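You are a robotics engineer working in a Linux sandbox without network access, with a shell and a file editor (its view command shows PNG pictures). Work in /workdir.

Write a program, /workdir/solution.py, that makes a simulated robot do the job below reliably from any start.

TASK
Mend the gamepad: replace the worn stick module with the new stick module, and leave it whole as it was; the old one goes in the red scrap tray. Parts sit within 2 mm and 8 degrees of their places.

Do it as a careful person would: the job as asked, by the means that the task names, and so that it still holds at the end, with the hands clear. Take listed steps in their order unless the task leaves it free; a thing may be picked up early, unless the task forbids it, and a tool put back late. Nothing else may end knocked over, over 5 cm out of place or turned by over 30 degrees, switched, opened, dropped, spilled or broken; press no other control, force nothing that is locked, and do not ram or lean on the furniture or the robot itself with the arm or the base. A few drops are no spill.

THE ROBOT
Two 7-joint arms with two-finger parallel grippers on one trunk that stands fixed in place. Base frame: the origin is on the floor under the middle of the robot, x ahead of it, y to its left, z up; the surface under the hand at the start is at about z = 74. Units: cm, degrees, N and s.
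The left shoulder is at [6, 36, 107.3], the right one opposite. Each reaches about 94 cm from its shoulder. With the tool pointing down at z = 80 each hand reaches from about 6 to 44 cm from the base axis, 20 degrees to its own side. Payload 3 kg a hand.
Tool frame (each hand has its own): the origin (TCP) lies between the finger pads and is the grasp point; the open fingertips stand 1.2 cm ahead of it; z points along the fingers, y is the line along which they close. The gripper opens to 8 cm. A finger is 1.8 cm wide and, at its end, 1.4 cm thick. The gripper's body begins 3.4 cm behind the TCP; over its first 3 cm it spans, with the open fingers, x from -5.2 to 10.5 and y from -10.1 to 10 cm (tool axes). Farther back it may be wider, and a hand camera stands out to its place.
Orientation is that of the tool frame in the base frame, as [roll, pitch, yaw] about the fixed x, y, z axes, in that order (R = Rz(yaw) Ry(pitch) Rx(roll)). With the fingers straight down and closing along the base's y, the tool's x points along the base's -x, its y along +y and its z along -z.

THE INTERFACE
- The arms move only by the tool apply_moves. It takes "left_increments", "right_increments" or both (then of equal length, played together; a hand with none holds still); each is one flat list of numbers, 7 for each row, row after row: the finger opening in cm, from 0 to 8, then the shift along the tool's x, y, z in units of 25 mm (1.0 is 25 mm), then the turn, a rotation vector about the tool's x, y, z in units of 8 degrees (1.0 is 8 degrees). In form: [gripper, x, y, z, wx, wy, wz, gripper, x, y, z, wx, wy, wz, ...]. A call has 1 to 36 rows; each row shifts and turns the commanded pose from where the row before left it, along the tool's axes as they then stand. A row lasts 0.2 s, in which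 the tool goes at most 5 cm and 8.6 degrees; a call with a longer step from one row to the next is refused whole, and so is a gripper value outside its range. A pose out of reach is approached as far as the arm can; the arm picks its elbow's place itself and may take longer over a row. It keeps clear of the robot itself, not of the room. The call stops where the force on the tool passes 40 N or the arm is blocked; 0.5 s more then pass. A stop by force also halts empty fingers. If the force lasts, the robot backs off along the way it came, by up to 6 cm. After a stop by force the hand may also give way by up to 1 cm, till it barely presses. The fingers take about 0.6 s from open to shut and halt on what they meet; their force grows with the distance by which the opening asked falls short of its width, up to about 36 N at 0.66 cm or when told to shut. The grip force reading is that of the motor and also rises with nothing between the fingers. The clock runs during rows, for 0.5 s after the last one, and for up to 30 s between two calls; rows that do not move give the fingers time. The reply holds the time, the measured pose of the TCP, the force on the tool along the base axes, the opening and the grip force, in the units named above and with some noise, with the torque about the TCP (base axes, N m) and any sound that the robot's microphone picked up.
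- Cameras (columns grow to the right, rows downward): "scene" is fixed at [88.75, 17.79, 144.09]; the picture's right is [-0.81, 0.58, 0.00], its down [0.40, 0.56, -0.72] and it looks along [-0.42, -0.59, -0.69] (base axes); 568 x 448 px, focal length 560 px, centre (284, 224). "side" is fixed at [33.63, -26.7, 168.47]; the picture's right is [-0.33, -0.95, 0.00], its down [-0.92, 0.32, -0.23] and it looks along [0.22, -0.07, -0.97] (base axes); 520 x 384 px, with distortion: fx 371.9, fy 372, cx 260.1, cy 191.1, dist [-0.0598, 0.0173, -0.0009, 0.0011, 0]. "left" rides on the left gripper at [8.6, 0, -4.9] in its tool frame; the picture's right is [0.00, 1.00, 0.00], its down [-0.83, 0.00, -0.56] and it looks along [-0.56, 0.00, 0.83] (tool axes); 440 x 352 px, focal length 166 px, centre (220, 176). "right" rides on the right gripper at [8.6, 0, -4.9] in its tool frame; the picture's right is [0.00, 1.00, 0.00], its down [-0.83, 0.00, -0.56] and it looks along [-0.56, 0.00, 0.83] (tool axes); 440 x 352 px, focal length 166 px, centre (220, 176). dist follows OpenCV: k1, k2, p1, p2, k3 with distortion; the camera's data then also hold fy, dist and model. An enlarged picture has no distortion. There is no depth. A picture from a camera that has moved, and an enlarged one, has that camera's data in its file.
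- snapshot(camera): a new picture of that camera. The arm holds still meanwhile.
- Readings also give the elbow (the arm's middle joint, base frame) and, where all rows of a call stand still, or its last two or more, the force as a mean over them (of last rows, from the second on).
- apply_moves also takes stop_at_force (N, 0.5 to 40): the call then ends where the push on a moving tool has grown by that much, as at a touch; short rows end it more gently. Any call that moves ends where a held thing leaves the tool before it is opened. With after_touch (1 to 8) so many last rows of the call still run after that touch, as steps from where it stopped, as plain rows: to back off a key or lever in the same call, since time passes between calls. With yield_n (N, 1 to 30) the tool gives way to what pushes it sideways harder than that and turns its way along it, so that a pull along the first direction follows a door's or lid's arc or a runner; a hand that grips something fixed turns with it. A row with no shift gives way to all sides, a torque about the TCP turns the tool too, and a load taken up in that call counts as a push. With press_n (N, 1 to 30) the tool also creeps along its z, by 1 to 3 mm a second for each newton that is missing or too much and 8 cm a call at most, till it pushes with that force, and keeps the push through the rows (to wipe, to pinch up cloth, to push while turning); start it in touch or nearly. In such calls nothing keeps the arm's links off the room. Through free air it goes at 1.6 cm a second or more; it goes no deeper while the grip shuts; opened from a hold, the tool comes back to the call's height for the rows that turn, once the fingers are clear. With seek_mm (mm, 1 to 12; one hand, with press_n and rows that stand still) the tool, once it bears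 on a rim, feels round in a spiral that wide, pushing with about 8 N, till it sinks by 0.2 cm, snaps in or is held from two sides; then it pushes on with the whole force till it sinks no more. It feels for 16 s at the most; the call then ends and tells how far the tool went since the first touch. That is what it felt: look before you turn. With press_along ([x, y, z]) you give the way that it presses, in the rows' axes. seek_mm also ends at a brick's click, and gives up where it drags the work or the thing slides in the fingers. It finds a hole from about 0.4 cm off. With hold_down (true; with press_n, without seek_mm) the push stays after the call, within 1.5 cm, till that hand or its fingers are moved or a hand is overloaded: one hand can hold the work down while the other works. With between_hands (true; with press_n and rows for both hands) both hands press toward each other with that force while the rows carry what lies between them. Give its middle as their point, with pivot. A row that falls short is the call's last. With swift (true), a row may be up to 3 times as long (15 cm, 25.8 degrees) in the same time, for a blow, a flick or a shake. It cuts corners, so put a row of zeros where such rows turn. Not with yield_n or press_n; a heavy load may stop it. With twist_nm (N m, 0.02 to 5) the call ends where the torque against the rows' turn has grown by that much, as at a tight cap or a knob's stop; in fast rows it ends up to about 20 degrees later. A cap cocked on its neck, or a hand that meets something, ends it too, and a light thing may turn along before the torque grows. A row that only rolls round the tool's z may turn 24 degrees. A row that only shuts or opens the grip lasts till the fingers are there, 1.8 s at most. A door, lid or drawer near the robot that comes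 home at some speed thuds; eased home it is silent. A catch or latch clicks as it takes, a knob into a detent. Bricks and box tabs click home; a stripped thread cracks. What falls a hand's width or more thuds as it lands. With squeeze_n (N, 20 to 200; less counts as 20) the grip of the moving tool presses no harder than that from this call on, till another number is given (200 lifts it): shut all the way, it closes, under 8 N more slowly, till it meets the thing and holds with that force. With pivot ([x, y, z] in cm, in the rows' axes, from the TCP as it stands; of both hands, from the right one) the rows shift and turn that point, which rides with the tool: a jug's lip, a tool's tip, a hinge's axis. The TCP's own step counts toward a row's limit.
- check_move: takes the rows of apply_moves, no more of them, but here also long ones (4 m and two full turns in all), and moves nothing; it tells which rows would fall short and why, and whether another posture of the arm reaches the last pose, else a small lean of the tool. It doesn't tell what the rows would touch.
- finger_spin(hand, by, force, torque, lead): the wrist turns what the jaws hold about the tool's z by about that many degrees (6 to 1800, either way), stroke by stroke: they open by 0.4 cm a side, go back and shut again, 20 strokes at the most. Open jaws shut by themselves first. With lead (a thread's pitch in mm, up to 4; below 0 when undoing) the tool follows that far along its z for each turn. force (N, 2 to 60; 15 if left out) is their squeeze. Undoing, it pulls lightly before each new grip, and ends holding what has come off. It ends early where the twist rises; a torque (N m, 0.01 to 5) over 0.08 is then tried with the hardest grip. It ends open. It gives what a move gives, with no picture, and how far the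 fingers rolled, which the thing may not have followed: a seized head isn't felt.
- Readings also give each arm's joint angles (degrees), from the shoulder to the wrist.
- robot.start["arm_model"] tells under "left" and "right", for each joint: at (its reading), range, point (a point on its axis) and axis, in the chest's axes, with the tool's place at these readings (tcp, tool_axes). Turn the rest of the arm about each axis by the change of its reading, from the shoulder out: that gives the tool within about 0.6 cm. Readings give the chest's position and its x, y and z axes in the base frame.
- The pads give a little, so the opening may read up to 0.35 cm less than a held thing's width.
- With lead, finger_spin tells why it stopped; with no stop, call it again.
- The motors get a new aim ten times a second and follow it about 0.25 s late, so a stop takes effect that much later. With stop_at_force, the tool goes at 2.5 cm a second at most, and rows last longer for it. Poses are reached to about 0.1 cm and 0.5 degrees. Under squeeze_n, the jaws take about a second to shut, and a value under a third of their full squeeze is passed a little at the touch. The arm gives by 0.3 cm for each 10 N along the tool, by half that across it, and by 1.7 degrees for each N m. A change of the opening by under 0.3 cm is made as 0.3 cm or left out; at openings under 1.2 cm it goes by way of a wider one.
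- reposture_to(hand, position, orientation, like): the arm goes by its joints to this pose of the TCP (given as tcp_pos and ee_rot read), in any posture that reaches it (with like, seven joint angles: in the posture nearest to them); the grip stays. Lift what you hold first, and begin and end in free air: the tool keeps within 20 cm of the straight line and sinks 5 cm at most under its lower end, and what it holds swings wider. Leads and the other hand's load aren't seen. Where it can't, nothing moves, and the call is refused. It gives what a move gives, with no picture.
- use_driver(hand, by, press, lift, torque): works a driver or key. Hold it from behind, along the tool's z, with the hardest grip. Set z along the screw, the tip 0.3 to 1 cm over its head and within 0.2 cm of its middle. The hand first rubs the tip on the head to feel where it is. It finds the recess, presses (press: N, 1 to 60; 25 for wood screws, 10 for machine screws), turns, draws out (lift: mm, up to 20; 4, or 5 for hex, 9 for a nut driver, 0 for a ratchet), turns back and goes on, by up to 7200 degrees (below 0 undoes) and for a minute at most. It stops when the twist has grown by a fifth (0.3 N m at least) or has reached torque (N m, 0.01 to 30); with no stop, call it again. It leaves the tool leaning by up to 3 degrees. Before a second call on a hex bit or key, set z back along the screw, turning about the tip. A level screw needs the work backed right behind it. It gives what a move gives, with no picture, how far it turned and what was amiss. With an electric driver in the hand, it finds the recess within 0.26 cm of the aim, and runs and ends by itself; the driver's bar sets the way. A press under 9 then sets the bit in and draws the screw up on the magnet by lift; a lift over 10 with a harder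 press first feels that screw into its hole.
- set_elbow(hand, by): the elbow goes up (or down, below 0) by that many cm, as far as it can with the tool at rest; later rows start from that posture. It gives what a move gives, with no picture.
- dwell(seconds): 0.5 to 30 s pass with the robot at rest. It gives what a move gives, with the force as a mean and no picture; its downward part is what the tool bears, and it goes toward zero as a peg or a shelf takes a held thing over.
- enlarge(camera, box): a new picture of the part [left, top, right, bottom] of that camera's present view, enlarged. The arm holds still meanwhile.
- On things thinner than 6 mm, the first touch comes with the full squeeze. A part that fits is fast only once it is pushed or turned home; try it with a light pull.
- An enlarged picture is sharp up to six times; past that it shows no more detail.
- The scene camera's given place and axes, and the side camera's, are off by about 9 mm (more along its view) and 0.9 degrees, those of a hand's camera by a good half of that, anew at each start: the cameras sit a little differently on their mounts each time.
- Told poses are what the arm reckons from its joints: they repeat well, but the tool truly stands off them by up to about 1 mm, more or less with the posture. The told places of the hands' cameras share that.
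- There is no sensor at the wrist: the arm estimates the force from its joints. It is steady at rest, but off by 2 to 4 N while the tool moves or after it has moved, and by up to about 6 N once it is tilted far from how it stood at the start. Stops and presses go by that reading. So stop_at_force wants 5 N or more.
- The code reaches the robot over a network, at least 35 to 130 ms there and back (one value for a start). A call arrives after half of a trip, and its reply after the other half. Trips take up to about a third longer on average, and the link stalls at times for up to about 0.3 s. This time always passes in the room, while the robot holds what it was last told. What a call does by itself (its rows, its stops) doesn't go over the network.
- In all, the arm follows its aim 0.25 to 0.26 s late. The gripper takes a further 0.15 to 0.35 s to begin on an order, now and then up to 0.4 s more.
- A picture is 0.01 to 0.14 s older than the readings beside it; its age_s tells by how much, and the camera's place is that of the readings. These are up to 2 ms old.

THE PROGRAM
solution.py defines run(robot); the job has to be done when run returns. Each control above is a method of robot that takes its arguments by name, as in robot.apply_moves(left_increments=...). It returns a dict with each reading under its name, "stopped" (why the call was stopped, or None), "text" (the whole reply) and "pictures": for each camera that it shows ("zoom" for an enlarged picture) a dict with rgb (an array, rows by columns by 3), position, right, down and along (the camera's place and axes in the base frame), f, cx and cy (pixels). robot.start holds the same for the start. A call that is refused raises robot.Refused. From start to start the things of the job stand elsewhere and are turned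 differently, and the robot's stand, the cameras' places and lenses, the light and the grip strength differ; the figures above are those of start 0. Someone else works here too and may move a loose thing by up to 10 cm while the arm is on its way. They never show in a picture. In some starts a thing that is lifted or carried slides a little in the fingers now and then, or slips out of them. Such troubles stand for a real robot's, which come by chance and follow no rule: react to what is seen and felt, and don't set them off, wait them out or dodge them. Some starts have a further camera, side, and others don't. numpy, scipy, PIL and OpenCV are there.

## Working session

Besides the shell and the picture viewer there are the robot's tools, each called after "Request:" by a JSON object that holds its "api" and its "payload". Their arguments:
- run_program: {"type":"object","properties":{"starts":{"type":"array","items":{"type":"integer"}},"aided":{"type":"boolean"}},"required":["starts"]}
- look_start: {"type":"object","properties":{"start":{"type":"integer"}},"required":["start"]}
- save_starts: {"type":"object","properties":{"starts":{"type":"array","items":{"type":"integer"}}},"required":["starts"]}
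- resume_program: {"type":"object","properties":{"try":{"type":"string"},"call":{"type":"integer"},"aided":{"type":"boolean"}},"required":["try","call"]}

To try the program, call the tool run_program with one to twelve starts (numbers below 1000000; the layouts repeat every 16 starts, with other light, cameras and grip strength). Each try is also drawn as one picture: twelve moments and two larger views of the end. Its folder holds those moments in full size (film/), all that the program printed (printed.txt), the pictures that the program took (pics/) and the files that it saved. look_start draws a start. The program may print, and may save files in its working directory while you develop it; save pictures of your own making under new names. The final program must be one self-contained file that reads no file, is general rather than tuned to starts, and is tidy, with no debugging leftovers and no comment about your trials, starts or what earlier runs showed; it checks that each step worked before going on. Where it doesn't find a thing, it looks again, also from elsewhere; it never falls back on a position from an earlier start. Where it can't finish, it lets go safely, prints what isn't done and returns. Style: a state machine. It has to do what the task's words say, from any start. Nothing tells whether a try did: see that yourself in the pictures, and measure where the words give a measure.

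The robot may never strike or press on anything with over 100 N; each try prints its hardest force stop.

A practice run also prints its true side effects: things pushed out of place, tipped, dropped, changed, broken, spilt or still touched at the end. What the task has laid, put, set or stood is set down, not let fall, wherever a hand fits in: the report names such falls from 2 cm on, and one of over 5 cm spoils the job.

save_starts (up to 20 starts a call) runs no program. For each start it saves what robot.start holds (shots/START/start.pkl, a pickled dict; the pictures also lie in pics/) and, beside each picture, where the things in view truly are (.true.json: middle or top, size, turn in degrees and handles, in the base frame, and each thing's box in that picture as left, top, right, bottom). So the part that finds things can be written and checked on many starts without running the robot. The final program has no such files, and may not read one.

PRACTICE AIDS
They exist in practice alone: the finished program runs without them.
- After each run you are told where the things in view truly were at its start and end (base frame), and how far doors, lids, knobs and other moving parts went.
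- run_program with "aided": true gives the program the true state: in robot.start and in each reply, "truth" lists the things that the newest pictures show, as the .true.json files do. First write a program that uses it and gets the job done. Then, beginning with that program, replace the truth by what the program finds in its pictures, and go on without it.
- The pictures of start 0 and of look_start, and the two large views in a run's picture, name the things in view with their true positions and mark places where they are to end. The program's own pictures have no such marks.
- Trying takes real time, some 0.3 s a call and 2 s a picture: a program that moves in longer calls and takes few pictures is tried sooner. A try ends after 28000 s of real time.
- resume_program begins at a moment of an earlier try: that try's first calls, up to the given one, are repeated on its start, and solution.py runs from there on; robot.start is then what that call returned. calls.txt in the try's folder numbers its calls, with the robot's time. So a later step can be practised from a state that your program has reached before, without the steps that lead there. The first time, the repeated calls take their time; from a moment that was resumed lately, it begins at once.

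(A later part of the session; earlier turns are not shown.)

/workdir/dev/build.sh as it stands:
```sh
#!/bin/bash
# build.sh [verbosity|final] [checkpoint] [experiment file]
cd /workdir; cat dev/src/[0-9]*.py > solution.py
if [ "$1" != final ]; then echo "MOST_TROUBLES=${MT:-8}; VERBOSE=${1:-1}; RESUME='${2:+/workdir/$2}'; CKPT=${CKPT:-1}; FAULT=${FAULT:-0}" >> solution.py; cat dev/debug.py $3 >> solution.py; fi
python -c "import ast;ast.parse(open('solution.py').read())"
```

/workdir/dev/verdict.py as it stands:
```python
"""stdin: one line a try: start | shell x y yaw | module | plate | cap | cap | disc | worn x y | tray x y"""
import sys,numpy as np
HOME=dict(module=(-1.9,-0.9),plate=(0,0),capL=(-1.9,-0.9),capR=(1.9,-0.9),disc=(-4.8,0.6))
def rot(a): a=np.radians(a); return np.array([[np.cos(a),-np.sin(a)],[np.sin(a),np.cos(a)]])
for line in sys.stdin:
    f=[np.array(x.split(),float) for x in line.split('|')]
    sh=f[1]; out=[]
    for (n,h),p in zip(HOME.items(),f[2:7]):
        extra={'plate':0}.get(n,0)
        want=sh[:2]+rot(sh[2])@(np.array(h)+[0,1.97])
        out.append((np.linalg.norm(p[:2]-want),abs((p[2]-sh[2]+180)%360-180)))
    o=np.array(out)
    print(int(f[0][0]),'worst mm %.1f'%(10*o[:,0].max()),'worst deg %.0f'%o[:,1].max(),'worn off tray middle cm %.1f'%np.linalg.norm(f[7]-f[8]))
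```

Request:
{"api": "resume_program", "payload": {"try": "136_start333", "call": 158, "aided": true}}

```text
start 333: the program ran to its end; ended at 280 s after 41 calls; force stops 0; side effects: none; picture: runs/147_start333/film.png
truly, at the start (base frame, cm): gamepad shell middle [42.2, -33.7, 75.9], turned -98.0 degrees; stick module middle [44.3, -15.0, 76.0], turned -115.0 degrees; faceplate middle [44.2, -34.0, 76.8], turned -98.0 degrees; thumb cap middle [43.6, -32.0, 78.1], turned -98.0 degrees; thumb cap middle [43.1, -35.8, 78.1], turned -98.0 degrees; direction disc middle [45.4, -29.3, 77.7], turned -98.0 degrees; red scrap tray top [57.4, -23.0, 74.4], turned 83.0 degrees; pink parts holder middle [44.3, -15.0, 74.5], turned -115.0 degrees; blue plug middle [47.4, 2.6, 74.6], turned -90.0 degrees; blue plug middle [47.4, 7.4, 74.6], turned -90.0 degrees; blue lead middle [36.2, 5.0, 74.3]; red scrap tray middle [57.4, -23.0, 75.0], turned -97.0 degrees; orange plug middle [47.4, 13.6, 74.5], turned -90.0 degrees; orange plug middle [47.4, 18.4, 74.5], turned -90.0 degrees; orange lead middle [36.2, 16.0, 74.3]; gamepad leaflet middle [77.9, -26.6, 87.3], turned -94.0 degrees
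truly, at the end (base frame, cm): gamepad shell middle [42.2, -33.8, 75.9], turned -98.0 degrees; stick module middle [44.3, -15.0, 76.0], turned -115.0 degrees; stick module middle [43.0, -35.8, 76.8], turned -98.0 degrees; faceplate middle [44.2, -34.0, 76.8], turned -98.0 degrees; thumb cap middle [37.5, -20.0, 74.9], turned -98.0 degrees; thumb cap middle [49.0, -22.2, 74.9], turned -98.0 degrees; direction disc middle [45.4, -29.4, 77.7], turned -98.0 degrees; worn stick module middle [43.5, -32.0, 76.8], turned -98.0 degrees; red scrap tray top [57.4, -23.0, 74.4], turned 83.0 degrees; pink parts holder middle [44.3, -15.0, 74.5], turned -115.0 degrees; red scrap tray middle [57.4, -23.0, 75.0], turned -97.0 degrees; blue plug middle [47.4, 2.6, 74.6], turned -90.0 degrees; blue lead middle [36.2, 5.0, 74.3]; blue plug middle [47.4, 7.4, 74.6], turned -90.0 degrees; green lead middle [36.2, 27.0, 74.3]; orange plug middle [47.4, 13.6, 74.5], turned -90.0 degrees
#189 next park 1
#199 next take_stock
```

```bash
cd /workdir; grep heard runs/147_start333/log.txt | cut -c1-190
```

```text
   #181 r [43.47, -31.95, 80.16] [-180.0, 20.0, -85.1] F [-0.4, -0.7, 0.9] w 1.77 E [ 20 -34 137]  {} heard: pop, pop
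   #182 r [43.59, -32.11, 80.32] [-180.0, 20.1, -85.2] F [-0.3, 0.7, 0.9] w 1.77 E [ 20 -34 137]  {} heard: snap
```

```bash
cd /workdir; dev/build.sh final; cp solution.py dev/final_v6.py; rm -rf dev/src_v6; cp -r dev/src dev/src_v6; awk 'length>100{print FILENAME": "FNR}' solution.py; diff dev/final_v5.py solution.py | grep -c '^[<>]'
```

```text
48
```

Request:
{"api": "run_program", "payload": {"starts": [412,413,414,415,416,417,418,419,420,421,422,423]}}

```text
start 412: the program ran to its end; ended at 890 s after 656 calls; force stops 0; side effects: none; picture: runs/148_start412/film.png
truly, at the start (base frame, cm): gamepad shell middle [59.3, -24.1, 75.9], turned -97.0 degrees; stick module middle [48.1, -5.4, 76.0], turned -119.0 degrees; faceplate middle [61.3, -24.3, 76.8], turned -97.0 degrees; thumb cap middle [60.6, -22.3, 78.1], turned -97.0 degrees; thumb cap middle [60.2, -26.1, 78.1], turned -97.0 degrees; direction disc middle [62.4, -19.6, 77.7], turned -97.0 degrees; red scrap tray top [42.9, -28.2, 74.4], turned -121.0 degrees; wiring chart middle [79.4, 21.5, 92.8], turned -90.0 degrees; blue plug middle [47.4, 2.6, 74.6], turned -90.0 degrees; blue plug middle [47.4, 7.4, 74.6], turned -90.0 degrees; pink parts holder middle [48.1, -5.4, 74.5], turned -119.0 degrees; orange plug middle [47.4, 13.6, 74.5], turned -90.0 degrees; red scrap tray middle [42.9, -28.2, 75.0], turned 59.0 degrees; orange plug middle [47.4, 18.4, 74.5], turned -90.0 degrees; green plug middle [47.7, 24.6, 74.6], turned -90.0 degrees; gamepad leaflet middle [80.2, -29.0, 87.3], turned -91.0 degrees
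truly, at the end (base frame, cm): gamepad shell middle [59.3, -24.3, 75.9], turned -96.0 degrees; stick module middle [60.6, -22.5, 76.8], turned -97.0 degrees; faceplate middle [61.3, -24.5, 76.8], turned -97.0 degrees; thumb cap middle [60.6, -22.5, 78.1], turned -96.0 degrees; thumb cap middle [60.2, -26.3, 78.1], turned -97.0 degrees; direction disc middle [62.4, -19.8, 77.7], turned -97.0 degrees; worn stick module middle [42.8, -28.2, 75.8], turned -92.0 degrees; red scrap tray top [42.9, -28.2, 74.4], turned -121.0 degrees; gamepad leaflet middle [80.2, -29.0, 87.3], turned -91.0 degrees; red scrap tray middle [42.9, -28.2, 75.0], turned 59.0 degrees; pink parts holder middle [48.1, -5.4, 74.5], turned -119.0 degrees; green lead middle [36.2, 27.0, 74.3]; orange lead middle [36.2, 16.0, 74.3]; green plug middle [47.7, 29.4, 74.6], turned -90.0 degrees; green plug middle [47.7, 24.6, 74.6], turned -90.0 degrees; small spray bottle middle [44.0, 49.5, 79.3], turned -90.0 degrees

start 413: the program ran to its end; ended at 802 s after 630 calls; force stops 0; side effects: none; picture: runs/148_start413/film.png
truly, at the start (base frame, cm): gamepad shell middle [42.2, -33.7, 75.9], turned -98.0 degrees; stick module middle [44.3, -15.0, 76.0], turned -115.0 degrees; faceplate middle [44.2, -34.0, 76.8], turned -98.0 degrees; thumb cap middle [43.6, -32.0, 78.1], turned -98.0 degrees; thumb cap middle [43.1, -35.8, 78.1], turned -98.0 degrees; direction disc middle [45.4, -29.3, 77.7], turned -98.0 degrees; red scrap tray top [57.4, -23.0, 74.4], turned 83.0 degrees; blue plug middle [47.4, 2.6, 74.6], turned -90.0 degrees; blue plug middle [47.4, 7.4, 74.6], turned -90.0 degrees; pink parts holder middle [44.3, -15.0, 74.5], turned -115.0 degrees;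 orange plug middle [47.4, 13.6, 74.5], turned -90.0 degrees; blue lead middle [36.2, 5.0, 74.3]; red scrap tray middle [57.4, -23.0, 75.0], turned -97.0 degrees; orange plug middle [47.4, 18.4, 74.5], turned -90.0 degrees; wiring chart middle [79.4, 21.5, 92.8], turned -90.0 degrees; gamepad leaflet middle [77.9, -26.6, 87.3], turned -94.0 degrees
truly, at the end (base frame, cm): gamepad shell middle [42.3, -33.9, 75.9], turned -99.0 degrees; stick module middle [43.7, -32.2, 76.8], turned -99.0 degrees; faceplate middle [44.2, -34.3, 76.8], turned -99.0 degrees; thumb cap middle [43.7, -32.2, 78.1], turned -99.0 degrees; thumb cap middle [43.0, -36.0, 78.1], turned -99.0 degrees; direction disc middle [45.6, -29.6, 77.7], turned -99.0 degrees; worn stick module middle [57.4, -22.9, 75.8], turned -99.0 degrees; red scrap tray top [57.4, -23.0, 74.4], turned 83.0 degrees; red scrap tray middle [57.4, -23.0, 75.0], turned -97.0 degrees; pink parts holder middle [44.3, -15.0, 74.5], turned -115.0 degrees; green lead middle [36.2, 27.0, 74.3]; lens brush middle [37.0, 49.0, 78.4], turned -90.0 degrees; orange lead middle [36.2, 16.0, 74.3]; green plug middle [47.7, 29.4, 74.6], turned -90.0 degrees; green plug middle [47.7, 24.6, 74.6], turned -90.0 degrees; small spray bottle middle [44.0, 49.5, 79.3], turned -90.0 degrees

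start 414: the program ran to its end; ended at 993 s after 753 calls; force stops 0; side effects: none; picture: runs/148_start414/film.png
truly, at the start (base frame, cm): gamepad shell middle [72.4, -28.4, 75.9], turned -89.0 degrees; stick module middle [63.0, -12.0, 76.0], turned -93.0 degrees; faceplate middle [74.4, -28.4, 76.8], turned -89.0 degrees; thumb cap middle [73.4, -26.5, 78.1], turned -89.0 degrees; thumb cap middle [73.5, -30.3, 78.1], turned -89.0 degrees; direction disc middle [74.9, -23.6, 77.7], turned -89.0 degrees; red scrap tray top [56.4, -23.2, 74.4], turned 159.0 degrees; blue lead middle [46.2, 0.0, 74.3]; orange lead middle [46.2, 11.0, 74.3]; blue plug middle [57.4, 2.4, 74.6], turned -90.0 degrees; orange plug middle [57.4, 8.6, 74.5], turned -90.0 degrees; blue plug middle [57.4, -2.4, 74.6], turned -90.0 degrees; orange plug middle [57.4, 13.4, 74.5], turned -90.0 degrees; green lead middle [46.2, 22.0, 74.3]; red scrap tray middle [56.4, -23.2, 75.0], turned -21.0 degrees; green plug middle [57.7, 19.6, 74.6], turned -90.0 degrees
truly, at the end (base frame, cm): gamepad shell middle [72.2, -29.0, 75.9], turned -91.0 degrees; stick module middle [73.4, -27.1, 76.8], turned -90.0 degrees; faceplate middle [74.2, -29.0, 76.8], turned -91.0 degrees; thumb cap middle [73.4, -27.1, 78.1], turned -91.0 degrees; thumb cap middle [73.3, -30.9, 78.1], turned -92.0 degrees; direction disc middle [74.9, -24.2, 77.7], turned -91.0 degrees; worn stick module middle [56.3, -23.1, 75.8], turned -93.0 degrees; red scrap tray top [56.4, -23.2, 74.4], turned 159.0 degrees; gamepad leaflet middle [92.3, -31.8, 87.3], turned -88.0 degrees; red scrap tray middle [56.4, -23.2, 75.0], turned -21.0 degrees; pink parts holder middle [63.0, -12.0, 74.5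], turned -93.0 degrees; lens brush middle [47.0, 44.0, 78.4], turned -90.0 degrees; green lead middle [46.2, 22.0, 74.3]; small spray bottle middle [54.0, 44.5, 79.3], turned -90.0 degrees; blue plug middle [57.4, -2.4, 74.6], turned -90.0 degrees; orange lead middle [46.2, 11.0, 74.3]

start 415: the program ran to its end; ended at 880 s after 676 calls; force stops 0; side effects: none; picture: runs/148_start415/film.png
truly, at the start (base frame, cm): gamepad shell middle [51.7, -30.5, 75.9], turned -117.0 degrees; stick module middle [57.0, -14.7, 76.0], turned -91.0 degrees; faceplate middle [53.4, -31.4, 76.8], turned -117.0 degrees; thumb cap middle [53.5, -29.3, 78.1], turned -117.0 degrees; thumb cap middle [51.8, -32.7, 78.1], turned -117.0 degrees; direction disc middle [56.2, -27.5, 77.7], turned -117.0 degrees; red scrap tray top [45.0, -9.5, 74.4], turned 90.0 degrees; red scrap tray middle [45.0, -9.5, 75.0], turned -90.0 degrees; blue plug middle [47.4, 2.6, 74.6], turned -90.0 degrees; pink parts holder middle [57.0, -14.7, 74.5], turned -91.0 degrees; blue plug middle [47.4, 7.4, 74.6], turned -90.0 degrees; blue lead middle [36.2, 5.0, 74.3]; orange plug middle [47.4, 13.6, 74.5], turned -90.0 degrees; orange plug middle [47.4, 18.4, 74.5], turned -90.0 degrees; orange lead middle [36.2, 16.0, 74.3]
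truly, at the end (base frame, cm): gamepad shell middle [51.7, -30.2, 75.9], turned -118.0 degrees; stick module middle [53.5, -29.1, 76.8], turned -118.0 degrees; faceplate middle [53.4, -31.2, 76.8], turned -118.0 degrees; thumb cap middle [53.5, -29.1, 78.1], turned -118.0 degrees; thumb cap middle [51.7, -32.4, 78.1], turned -118.0 degrees; direction disc middle [56.2, -27.3, 77.7], turned -119.0 degrees; worn stick module middle [45.1, -9.3, 75.8], turned -123.0 degrees; red scrap tray top [45.0, -9.5, 74.4], turned 90.0 degrees; pink parts holder middle [57.0, -14.7, 74.5], turned -91.0 degrees; gamepad leaflet middle [81.3, -29.8, 87.3], turned -93.0 degrees; green lead middle [36.2, 27.0, 74.3]; red scrap tray middle [45.0, -9.5, 75.0], turned -90.0 degrees; lens brush middle [37.0, 49.0, 78.4], turned -90.0 degrees; orange lead middle [36.2, 16.0, 74.3]; green plug middle [47.7, 29.4, 74.6], turned -90.0 degrees; green plug middle [47.7, 24.6, 74.6], turned -90.0 degrees

start 416: the program ran to its end; ended at 947 s after 741 calls; force stops 0; side effects: none; picture: runs/148_start416/film.png
truly, at the start (base frame, cm): gamepad shell middle [48.5, -26.6, 75.9], turned -104.0 degrees; stick module middle [60.9, -18.2, 76.0], turned -112.0 degrees; faceplate middle [50.5, -27.1, 76.8], turned -104.0 degrees; thumb cap middle [50.0, -25.0, 78.1], turned -104.0 degrees; thumb cap middle [49.1, -28.7, 78.1], turned -104.0 degrees; direction disc middle [52.2, -22.6, 77.7], turned -104.0 degrees; red scrap tray top [65.8, -31.8, 74.4], turned 56.0 degrees; blue plug middle [52.4, -2.4, 74.6], turned -90.0 degrees; blue plug middle [52.4, 2.4, 74.6], turned -90.0 degrees; blue lead middle [41.2, 0.0, 74.3]; orange plug middle [52.4, 8.6, 74.5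], turned -90.0 degrees; pink parts holder middle [60.9, -18.2, 74.5], turned -112.0 degrees; orange lead middle [41.2, 11.0, 74.3]; orange plug middle [52.4, 13.4, 74.5], turned -90.0 degrees; green plug middle [52.7, 19.6, 74.6], turned -90.0 degrees; red scrap tray middle [65.8, -31.8, 75.0], turned -124.0 degrees
truly, at the end (base frame, cm): gamepad shell middle [47.9, -26.7, 75.9], turned -103.0 degrees; stick module middle [49.4, -25.1, 76.8], turned -104.0 degrees; faceplate middle [49.8, -27.2, 76.8], turned -103.0 degrees; thumb cap middle [49.4, -25.1, 78.1], turned -103.0 degrees; thumb cap middle [48.5, -28.8, 78.1], turned -106.0 degrees; direction disc middle [51.5, -22.6, 77.7], turned -103.0 degrees; worn stick module middle [65.9, -31.8, 75.8], turned -153.0 degrees; red scrap tray top [65.8, -31.8, 74.4], turned 56.0 degrees; pink parts holder middle [60.9, -18.2, 74.5], turned -112.0 degrees; red scrap tray middle [65.8, -31.8, 75.0], turned -124.0 degrees; lens brush middle [42.0, 44.0, 78.4], turned -90.0 degrees; blue plug middle [52.4, -2.4, 74.6], turned -90.0 degrees; green lead middle [41.2, 22.0, 74.3]; small spray bottle middle [49.0, 44.5, 79.3], turned -90.0 degrees; gamepad leaflet middle [84.6, -31.9, 87.3], turned -94.0 degrees; blue lead middle [41.2, 0.0, 74.3]
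take_up: the right cap has been moved

start 417: the program ran to its end; ended at 813 s after 610 calls; force stops 0; side effects: none; picture: runs/148_start417/film.png
truly, at the start (base frame, cm): gamepad shell middle [57.9, -29.5, 75.9], turned -93.0 degrees; stick module middle [74.2, -14.2, 76.0], turned -85.0 degrees; faceplate middle [59.9, -29.6, 76.8], turned -93.0 degrees; thumb cap middle [59.1, -27.7, 78.1], turned -93.0 degrees; thumb cap middle [58.9, -31.4, 78.1], turned -93.0 degrees; direction disc middle [60.8, -24.8, 77.7], turned -93.0 degrees; red scrap tray top [55.0, -9.5, 74.4], turned 90.0 degrees; blue plug middle [57.4, 2.6, 74.6], turned -90.0 degrees; blue lead middle [46.2, 5.0, 74.3]; blue plug middle [57.4, 7.4, 74.6], turned -90.0 degrees; red scrap tray middle [55.0, -9.5, 75.0], turned -90.0 degrees; orange plug middle [57.4, 13.6, 74.5], turned -90.0 degrees; orange lead middle [46.2, 16.0, 74.3]; orange plug middle [57.4, 18.4, 74.5], turned -90.0 degrees; green plug middle [57.7, 24.6, 74.6], turned -90.0 degrees; green lead middle [46.2, 27.0, 74.3]
truly, at the end (base frame, cm): gamepad shell middle [57.8, -29.8, 75.9], turned -92.0 degrees; stick module middle [59.0, -27.9, 76.8], turned -93.0 degrees; faceplate middle [59.8, -29.8, 76.8], turned -93.0 degrees; thumb cap middle [59.0, -27.9, 78.1], turned -92.0 degrees; thumb cap middle [58.8, -31.7, 78.1], turned -93.0 degrees; direction disc middle [60.6, -25.1, 77.7], turned -93.0 degrees; worn stick module middle [55.2, -9.4, 75.8], turned -126.0 degrees; red scrap tray top [55.0, -9.5, 74.4], turned 90.0 degrees; red scrap tray middle [55.0, -9.5, 75.0], turned -90.0 degrees; pink parts holder middle [74.2, -14.2, 74.5], turned -85.0 degrees; gamepad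 leaflet middle [90.8, -28.9, 87.3], turned -98.0 degrees; green lead middle [46.2, 27.0, 74.3]; lens brush middle [47.0, 49.0, 78.4], turned -90.0 degrees; orange lead middle [46.2, 16.0, 74.3]; blue plug middle [57.4, 2.6, 74.6], turned -90.0 degrees; small spray bottle middle [54.0, 49.5, 79.3], turned -90.0 degrees

start 418: the program ran to its end; ended at 958 s after 690 calls; force stops 0; side effects: none; picture: runs/148_start418/film.png
truly, at the start (base frame, cm): gamepad shell middle [60.4, -31.9, 75.9], turned -108.0 degrees; stick module middle [64.2, -17.3, 76.0], turned -109.0 degrees; faceplate middle [62.3, -32.5, 76.8], turned -108.0 degrees; thumb cap middle [62.1, -30.4, 78.1], turned -108.0 degrees; thumb cap middle [60.8, -34.0, 78.1], turned -108.0 degrees; direction disc middle [64.4, -28.1, 77.7], turned -108.0 degrees; red scrap tray top [52.0, -13.0, 74.4], turned 16.0 degrees; blue plug middle [52.4, 2.6, 74.6], turned -90.0 degrees; red scrap tray middle [52.0, -13.0, 75.0], turned -164.0 degrees; blue lead middle [41.2, 5.0, 74.3]; blue plug middle [52.4, 7.4, 74.6], turned -90.0 degrees; orange plug middle [52.4, 13.6, 74.5], turned -90.0 degrees; pink parts holder middle [64.2, -17.3, 74.5], turned -109.0 degrees; orange lead middle [41.2, 16.0, 74.3]; orange plug middle [52.4, 18.4, 74.5], turned -90.0 degrees; green plug middle [52.7, 24.6, 74.6], turned -90.0 degrees
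truly, at the end (base frame, cm): gamepad shell middle [60.5, -31.7, 75.9], turned -109.0 degrees; stick module middle [62.1, -30.3, 76.8], turned -108.0 degrees; faceplate middle [62.4, -32.4, 76.8], turned -109.0 degrees; thumb cap middle [62.1, -30.3, 78.1], turned -108.0 degrees; thumb cap middle [60.9, -33.9, 78.1], turned -109.0 degrees; direction disc middle [64.5, -28.0, 77.7], turned -109.0 degrees; worn stick module middle [52.1, -13.0, 75.8], turned -93.0 degrees; red scrap tray top [52.0, -13.0, 74.4], turned 16.0 degrees; pink parts holder middle [64.2, -17.3, 74.5], turned -109.0 degrees; gamepad leaflet middle [86.9, -27.4, 87.3], turned -94.0 degrees; red scrap tray middle [52.0, -13.0, 75.0], turned -164.0 degrees; green lead middle [41.2, 27.0, 74.3]; orange lead middle [41.2, 16.0, 74.3]; small spray bottle middle [49.0, 49.5, 79.3], turned -90.0 degrees; green plug middle [52.7, 29.4, 74.6], turned -90.0 degrees; green plug middle [52.7, 24.6, 74.6], turned -90.0 degrees

start 419: the program ran to its end; ended at 1000 s after 699 calls; force stops 0; side effects: none; picture: runs/148_start419/film.png
truly, at the start (base frame, cm): gamepad shell middle [67.4, -40.4, 75.9], turned -100.0 degrees; stick module middle [71.1, -18.0, 76.0], turned -96.0 degrees; faceplate middle [69.4, -40.7, 76.8], turned -100.0 degrees; thumb cap middle [68.8, -38.7, 78.1], turned -100.0 degrees; thumb cap middle [68.2, -42.4, 78.1], turned -100.0 degrees; direction disc middle [70.8, -36.1, 77.7], turned -100.0 degrees; red scrap tray top [59.5, -19.1, 74.4], turned -149.0 degrees; blue lead middle [51.2, 0.0, 74.3]; blue plug middle [62.4, -2.4, 74.6], turned -90.0 degrees; blue plug middle [62.4, 2.4, 74.6], turned -90.0 degrees; orange lead middle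 [51.2, 11.0, 74.3]; red scrap tray middle [59.5, -19.1, 75.0], turned 31.0 degrees; orange plug middle [62.4, 8.6, 74.5], turned -90.0 degrees; orange plug middle [62.4, 13.4, 74.5], turned -90.0 degrees; pink parts holder middle [71.1, -18.0, 74.5], turned -96.0 degrees; green lead middle [51.2, 22.0, 74.3]
truly, at the end (base frame, cm): gamepad shell middle [67.2, -40.5, 75.9], turned -100.0 degrees; stick module middle [68.6, -38.9, 76.8], turned -100.0 degrees; faceplate middle [69.2, -40.9, 76.8], turned -101.0 degrees; thumb cap middle [68.6, -38.9, 78.1], turned -100.0 degrees; thumb cap middle [67.9, -42.6, 78.1], turned -100.0 degrees; direction disc middle [70.6, -36.3, 77.7], turned -100.0 degrees; worn stick module middle [59.4, -19.0, 75.8], turned -99.0 degrees; red scrap tray top [59.5, -19.1, 74.4], turned -149.0 degrees; gamepad leaflet middle [87.5, -35.8, 87.3], turned -91.0 degrees; red scrap tray middle [59.5, -19.1, 75.0], turned 31.0 degrees; pink parts holder middle [71.1, -18.0, 74.5], turned -96.0 degrees; lens brush middle [52.0, 44.0, 78.4], turned -90.0 degrees; green lead middle [51.2, 22.0, 74.3]; small spray bottle middle [59.0, 44.5, 79.3], turned -90.0 degrees; orange lead middle [51.2, 11.0, 74.3]

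start 420: the program ran to its end; ended at 845 s after 615 calls; force stops 0; side effects: none; picture: runs/148_start420/film.png
truly, at the start (base frame, cm): gamepad shell middle [49.1, -36.5, 75.9], turned -90.0 degrees; stick module middle [55.1, -14.4, 76.0], turned -103.0 degrees; faceplate middle [51.1, -36.5, 76.8], turned -90.0 degrees; thumb cap middle [50.2, -34.6, 78.1], turned -90.0 degrees; thumb cap middle [50.2, -38.4, 78.1], turned -90.0 degrees; direction disc middle [51.7, -31.7, 77.7], turned -90.0 degrees; red scrap tray top [45.0, -9.5, 74.4], turned 90.0 degrees; blue plug middle [47.4, 2.6, 74.6], turned -90.0 degrees; pink parts holder middle [55.1, -14.4, 74.5], turned -103.0 degrees; blue plug middle [47.4, 7.4, 74.6], turned -90.0 degrees; red scrap tray middle [45.0, -9.5, 75.0], turned -90.0 degrees; wiring chart middle [79.4, 21.5, 92.8], turned -90.0 degrees; orange plug middle [47.4, 13.6, 74.5], turned -90.0 degrees; orange plug middle [47.4, 18.4, 74.5], turned -90.0 degrees; blue lead middle [36.2, 5.0, 74.3]; green plug middle [47.7, 24.6, 74.6], turned -90.0 degrees
truly, at the end (base frame, cm): gamepad shell middle [49.3, -36.8, 75.9], turned -92.0 degrees; stick module middle [50.5, -35.0, 76.8], turned -91.0 degrees; faceplate middle [51.3, -36.9, 76.8], turned -92.0 degrees; thumb cap middle [50.5, -34.9, 78.1], turned -92.0 degrees; thumb cap middle [50.4, -38.7, 78.1], turned -92.0 degrees; direction disc middle [52.1, -32.1, 77.7], turned -92.0 degrees; worn stick module middle [45.1, -9.3, 75.8], turned -121.0 degrees; red scrap tray top [45.0, -9.5, 74.4], turned 90.0 degrees; green lead middle [36.2, 27.0, 74.3]; pink parts holder middle [55.1, -14.4, 74.5], turned -103.0 degrees; lens brush middle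 [37.0, 49.0, 78.4], turned -90.0 degrees; gamepad leaflet middle [82.1, -28.2, 87.3], turned -97.0 degrees; orange lead middle [36.2, 16.0, 74.3]; green plug middle [47.7, 29.4, 74.6], turned -90.0 degrees; green plug middle [47.7, 24.6, 74.6], turned -90.0 degrees; small spray bottle middle [44.0, 49.5, 79.3], turned -90.0 degrees

start 421: the program ran to its end; ended at 894 s after 671 calls; force stops 0; side effects: none; picture: runs/148_start421/film.png
truly, at the start (base frame, cm): gamepad shell middle [68.8, -41.3, 75.9], turned -117.0 degrees; stick module middle [77.6, -25.7, 76.0], turned -71.0 degrees; faceplate middle [70.6, -42.3, 76.8], turned -117.0 degrees; thumb cap middle [70.6, -40.1, 78.1], turned -117.0 degrees; thumb cap middle [68.9, -43.5, 78.1], turned -117.0 degrees; direction disc middle [73.3, -38.2, 77.7], turned -117.0 degrees; red scrap tray top [56.0, -24.2, 74.4], turned 54.0 degrees; blue lead middle [51.2, 0.0, 74.3]; blue plug middle [62.4, -2.4, 74.6], turned -90.0 degrees; blue plug middle [62.4, 2.4, 74.6], turned -90.0 degrees; orange plug middle [62.4, 8.6, 74.5], turned -90.0 degrees; orange lead middle [51.2, 11.0, 74.3]; orange plug middle [62.4, 13.4, 74.5], turned -90.0 degrees; red scrap tray middle [56.0, -24.2, 75.0], turned -126.0 degrees; green plug middle [62.7, 19.6, 74.6], turned -90.0 degrees; green lead middle [51.2, 22.0, 74.3]
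truly, at the end (base frame, cm): gamepad shell middle [68.9, -39.5, 75.9], turned -116.0 degrees; stick module middle [70.7, -38.3, 76.8], turned -116.0 degrees; faceplate middle [70.7, -40.4, 76.8], turned -116.0 degrees; thumb cap middle [70.7, -38.3, 78.1], turned -116.0 degrees; thumb cap middle [69.0, -41.7, 78.1], turned -116.0 degrees; direction disc middle [73.3, -36.4, 77.7], turned -117.0 degrees; worn stick module middle [55.8, -24.3, 75.8], turned -92.0 degrees; red scrap tray top [56.0, -24.2, 74.4], turned 54.0 degrees; pink parts holder middle [77.7, -25.7, 74.5], turned -71.0 degrees; gamepad leaflet middle [95.2, -33.9, 87.3], turned -98.0 degrees; red scrap tray middle [56.0, -24.2, 75.0], turned -126.0 degrees; lens brush middle [52.0, 44.0, 78.4], turned -90.0 degrees; green lead middle [51.2, 22.0, 74.3]; small spray bottle middle [59.0, 44.5, 79.3], turned -90.0 degrees; orange lead middle [51.2, 11.0, 74.3]; blue plug middle [62.4, -2.4, 74.6], turned -90.0 degrees

start 422: the program ran to its end; ended at 828 s after 621 calls; force stops 0; side effects: none; picture: runs/148_start422/film.png
truly, at the start (base frame, cm): gamepad shell middle [50.8, -35.6, 75.9], turned -84.0 degrees; stick module middle [47.8, -9.3, 76.0], turned -75.0 degrees; faceplate middle [52.8, -35.4, 76.8], turned -84.0 degrees; thumb cap middle [51.7, -33.6, 78.1], turned -84.0 degrees; thumb cap middle [52.1, -37.4, 78.1], turned -84.0 degrees; direction disc middle [52.8, -30.5, 77.7], turned -84.0 degrees; red scrap tray top [53.4, -19.7, 74.4], turned -55.0 degrees; pink parts holder middle [47.8, -9.3, 74.5], turned -75.0 degrees; blue plug middle [47.4, 2.6, 74.6], turned -90.0 degrees; red scrap tray middle [53.4, -19.7, 75.0], turned 125.0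 degrees; blue plug middle [47.4, 7.4, 74.6], turned -90.0 degrees; orange plug middle [47.4, 13.6, 74.5], turned -90.0 degrees; gamepad leaflet middle [80.4, -24.6, 87.3], turned -83.0 degrees; wiring chart middle [79.4, 21.5, 92.8], turned -90.0 degrees; orange plug middle [47.4, 18.4, 74.5], turned -90.0 degrees; blue lead middle [36.2, 5.0, 74.3]
truly, at the end (base frame, cm): gamepad shell middle [50.5, -35.3, 75.9], turned -84.0 degrees; stick module middle [51.4, -33.3, 76.8], turned -84.0 degrees; faceplate middle [52.5, -35.1, 76.8], turned -84.0 degrees; thumb cap middle [51.4, -33.3, 78.1], turned -56.0 degrees; thumb cap middle [51.8, -37.1, 78.1], turned -84.0 degrees; direction disc middle [52.6, -30.3, 77.7], turned -85.0 degrees; worn stick module middle [53.5, -19.6, 75.8], turned -84.0 degrees; red scrap tray top [53.4, -19.7, 74.4], turned -55.0 degrees; red scrap tray middle [53.4, -19.7, 75.0], turned 125.0 degrees; green lead middle [36.2, 27.0, 74.3]; gamepad leaflet middle [80.4, -24.6, 87.3], turned -83.0 degrees; lens brush middle [37.0, 49.0, 78.4], turned -90.0 degrees; orange lead middle [36.2, 16.0, 74.3]; pink parts holder middle [47.8, -9.3, 74.5], turned -75.0 degrees; green plug middle [47.7, 29.4, 74.6], turned -90.0 degrees; green plug middle [47.7, 24.6, 74.6], turned -90.0 degrees

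start 423: the program ran to its end; ended at 914 s after 685 calls; force stops 0; side effects: none; picture: runs/148_start423/film.png
truly, at the start (base frame, cm): gamepad shell middle [60.2, -38.6, 75.9], turned -46.0 degrees; stick module middle [66.5, -18.1, 76.0], turned -96.0 degrees; faceplate middle [61.7, -37.2, 76.8], turned -46.0 degrees; thumb cap middle [59.7, -36.4, 78.1], turned -46.0 degrees; thumb cap middle [62.3, -39.2, 78.1], turned -46.0 degrees; direction disc middle [58.8, -33.3, 77.7], turned -46.0 degrees; red scrap tray top [57.4, -15.4, 74.4], turned 92.0 degrees; blue plug middle [57.4, -2.6, 74.6], turned -90.0 degrees; orange plug middle [57.4, 3.6, 74.5], turned -90.0 degrees; blue plug middle [57.5, -7.4, 74.6], turned -90.0 degrees; orange plug middle [57.4, 8.4, 74.5], turned -90.0 degrees; wiring chart middle [89.4, 11.5, 92.8], turned -90.0 degrees; green plug middle [57.7, 14.6, 74.6], turned -90.0 degrees; blue lead middle [46.2, -5.0, 74.3]; red scrap tray middle [57.4, -15.4, 75.0], turned -88.0 degrees; orange lead middle [46.2, 6.0, 74.3]
truly, at the end (base frame, cm): gamepad shell middle [59.7, -38.5, 75.9], turned -49.0 degrees; stick module middle [59.3, -36.4, 76.8], turned -48.0 degrees; faceplate middle [61.2, -37.2, 76.8], turned -49.0 degrees; thumb cap middle [59.3, -36.4, 78.1], turned -49.0 degrees; thumb cap middle [61.8, -39.2, 78.1], turned -49.0 degrees; direction disc middle [58.5, -33.2, 77.7], turned -49.0 degrees; worn stick module middle [57.2, -15.3, 75.8], turned -154.0 degrees; red scrap tray top [57.4, -15.4, 74.4], turned 92.0 degrees; gamepad leaflet middle [87.6, -38.3, 87.3], turned -97.0 degrees; pink parts holder middle [66.5, -18.1, 74.5], turned -96.0 degrees; red scrap tray middle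 [57.4, -15.4, 75.0], turned -88.0 degrees; lens brush middle [47.0, 39.0, 78.4], turned -90.0 degrees; small spray bottle middle [54.0, 39.5, 79.3], turned -90.0 degrees; green lead middle [46.2, 17.0, 74.3]; blue plug middle [57.5, -7.4, 74.6], turned -90.0 degrees; blue plug middle [57.4, -2.6, 74.6], turned -90.0 degrees
```

```bash
cd /workdir; python dev/verdict.py <<'EOF'
412|59.3 -24.3 -96|60.6 -22.5 -97|61.3 -24.5 -97|60.6 -22.5 -96|60.2 -26.3 -97|62.4 -19.8 -97|42.8 -28.2|42.9 -28.2
413|42.3 -33.9 -99|43.7 -32.2 -99|44.2 -34.3 -99|43.7 -32.2 -99|43.0 -36.0 -99|45.6 -29.6 -99|57.4 -22.9|57.4 -23.0
414|72.2 -29.0 -91|73.4 -27.1 -90|74.2 -29.0 -91|73.4 -27.1 -91|73.3 -30.9 -92|74.9 -24.2 -91|56.3 -23.1|56.4 -23.2
415|51.7 -30.2 -118|53.5 -29.1 -118|53.4 -31.2 -118|53.5 -29.1 -118|51.7 -32.4 -118|56.2 -27.3 -119|45.1 -9.3|45.0 -9.5
416|47.9 -26.7 -103|49.4 -25.1 -104|49.8 -27.2 -103|49.4 -25.1 -103|48.5 -28.8 -106|51.5 -22.6 -103|65.9 -31.8|65.8 -31.8
417|57.8 -29.8 -92|59.0 -27.9 -93|59.8 -29.8 -93|59.0 -27.9 -92|58.8 -31.7 -93|60.6 -25.1 -93|55.2 -9.4|55.0 -9.5
418|60.5 -31.7 -109|62.1 -30.3 -108|62.4 -32.4 -109|62.1 -30.3 -108|60.9 -33.9 -109|64.5 -28.0 -109|52.1 -13.0|52.0 -13.0
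419|67.2 -40.5 -100|68.6 -38.9 -100|69.2 -40.9 -101|68.6 -38.9 -100|67.9 -42.6 -100|70.6 -36.3 -100|59.4 -19.0|59.5 -19.1
420|49.3 -36.8 -92|50.5 -35.0 -91|51.3 -36.9 -92|50.5 -34.9 -92|50.4 -38.7 -92|52.1 -32.1 -92|45.1 -9.3|45.0 -9.5
421|68.9 -39.5 -116|70.7 -38.3 -116|70.7 -40.4 -116|70.7 -38.3 -116|69.0 -41.7 -116|73.3 -36.4 -117|55.8 -24.3|56.0 -24.2
422|50.5 -35.3 -84|51.4 -33.3 -84|52.5 -35.1 -84|51.4 -33.3 -56|51.8 -37.1 -84|52.6 -30.3 -85|53.5 -19.6|53.4 -19.7
423|59.7 -38.5 -49|59.3 -36.4 -48|61.2 -37.2 -49|59.3 -36.4 -49|61.8 -39.2 -49|58.5 -33.2 -49|57.2 -15.3|57.4 -15.4
EOF
```

```text
412 worst mm 0.4 worst deg 1 worn off tray middle cm 0.1
413 worst mm 1.0 worst deg 0 worn off tray middle cm 0.1
414 worst mm 1.0 worst deg 1 worn off tray middle cm 0.1
415 worst mm 1.3 worst deg 1 worn off tray middle cm 0.2
416 worst mm 0.6 worst deg 3 worn off tray middle cm 0.1
417 worst mm 0.8 worst deg 1 worn off tray middle cm 0.2
418 worst mm 0.7 worst deg 1 worn off tray middle cm 0.1
419 worst mm 0.9 worst deg 1 worn off tray middle cm 0.1
420 worst mm 1.0 worst deg 1 worn off tray middle cm 0.2
421 worst mm 0.9 worst deg 1 worn off tray middle cm 0.2
422 worst mm 0.6 worst deg 28 worn off tray middle cm 0.1
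423 worst mm 0.6 worst deg 1 worn off tray middle cm 0.2
```

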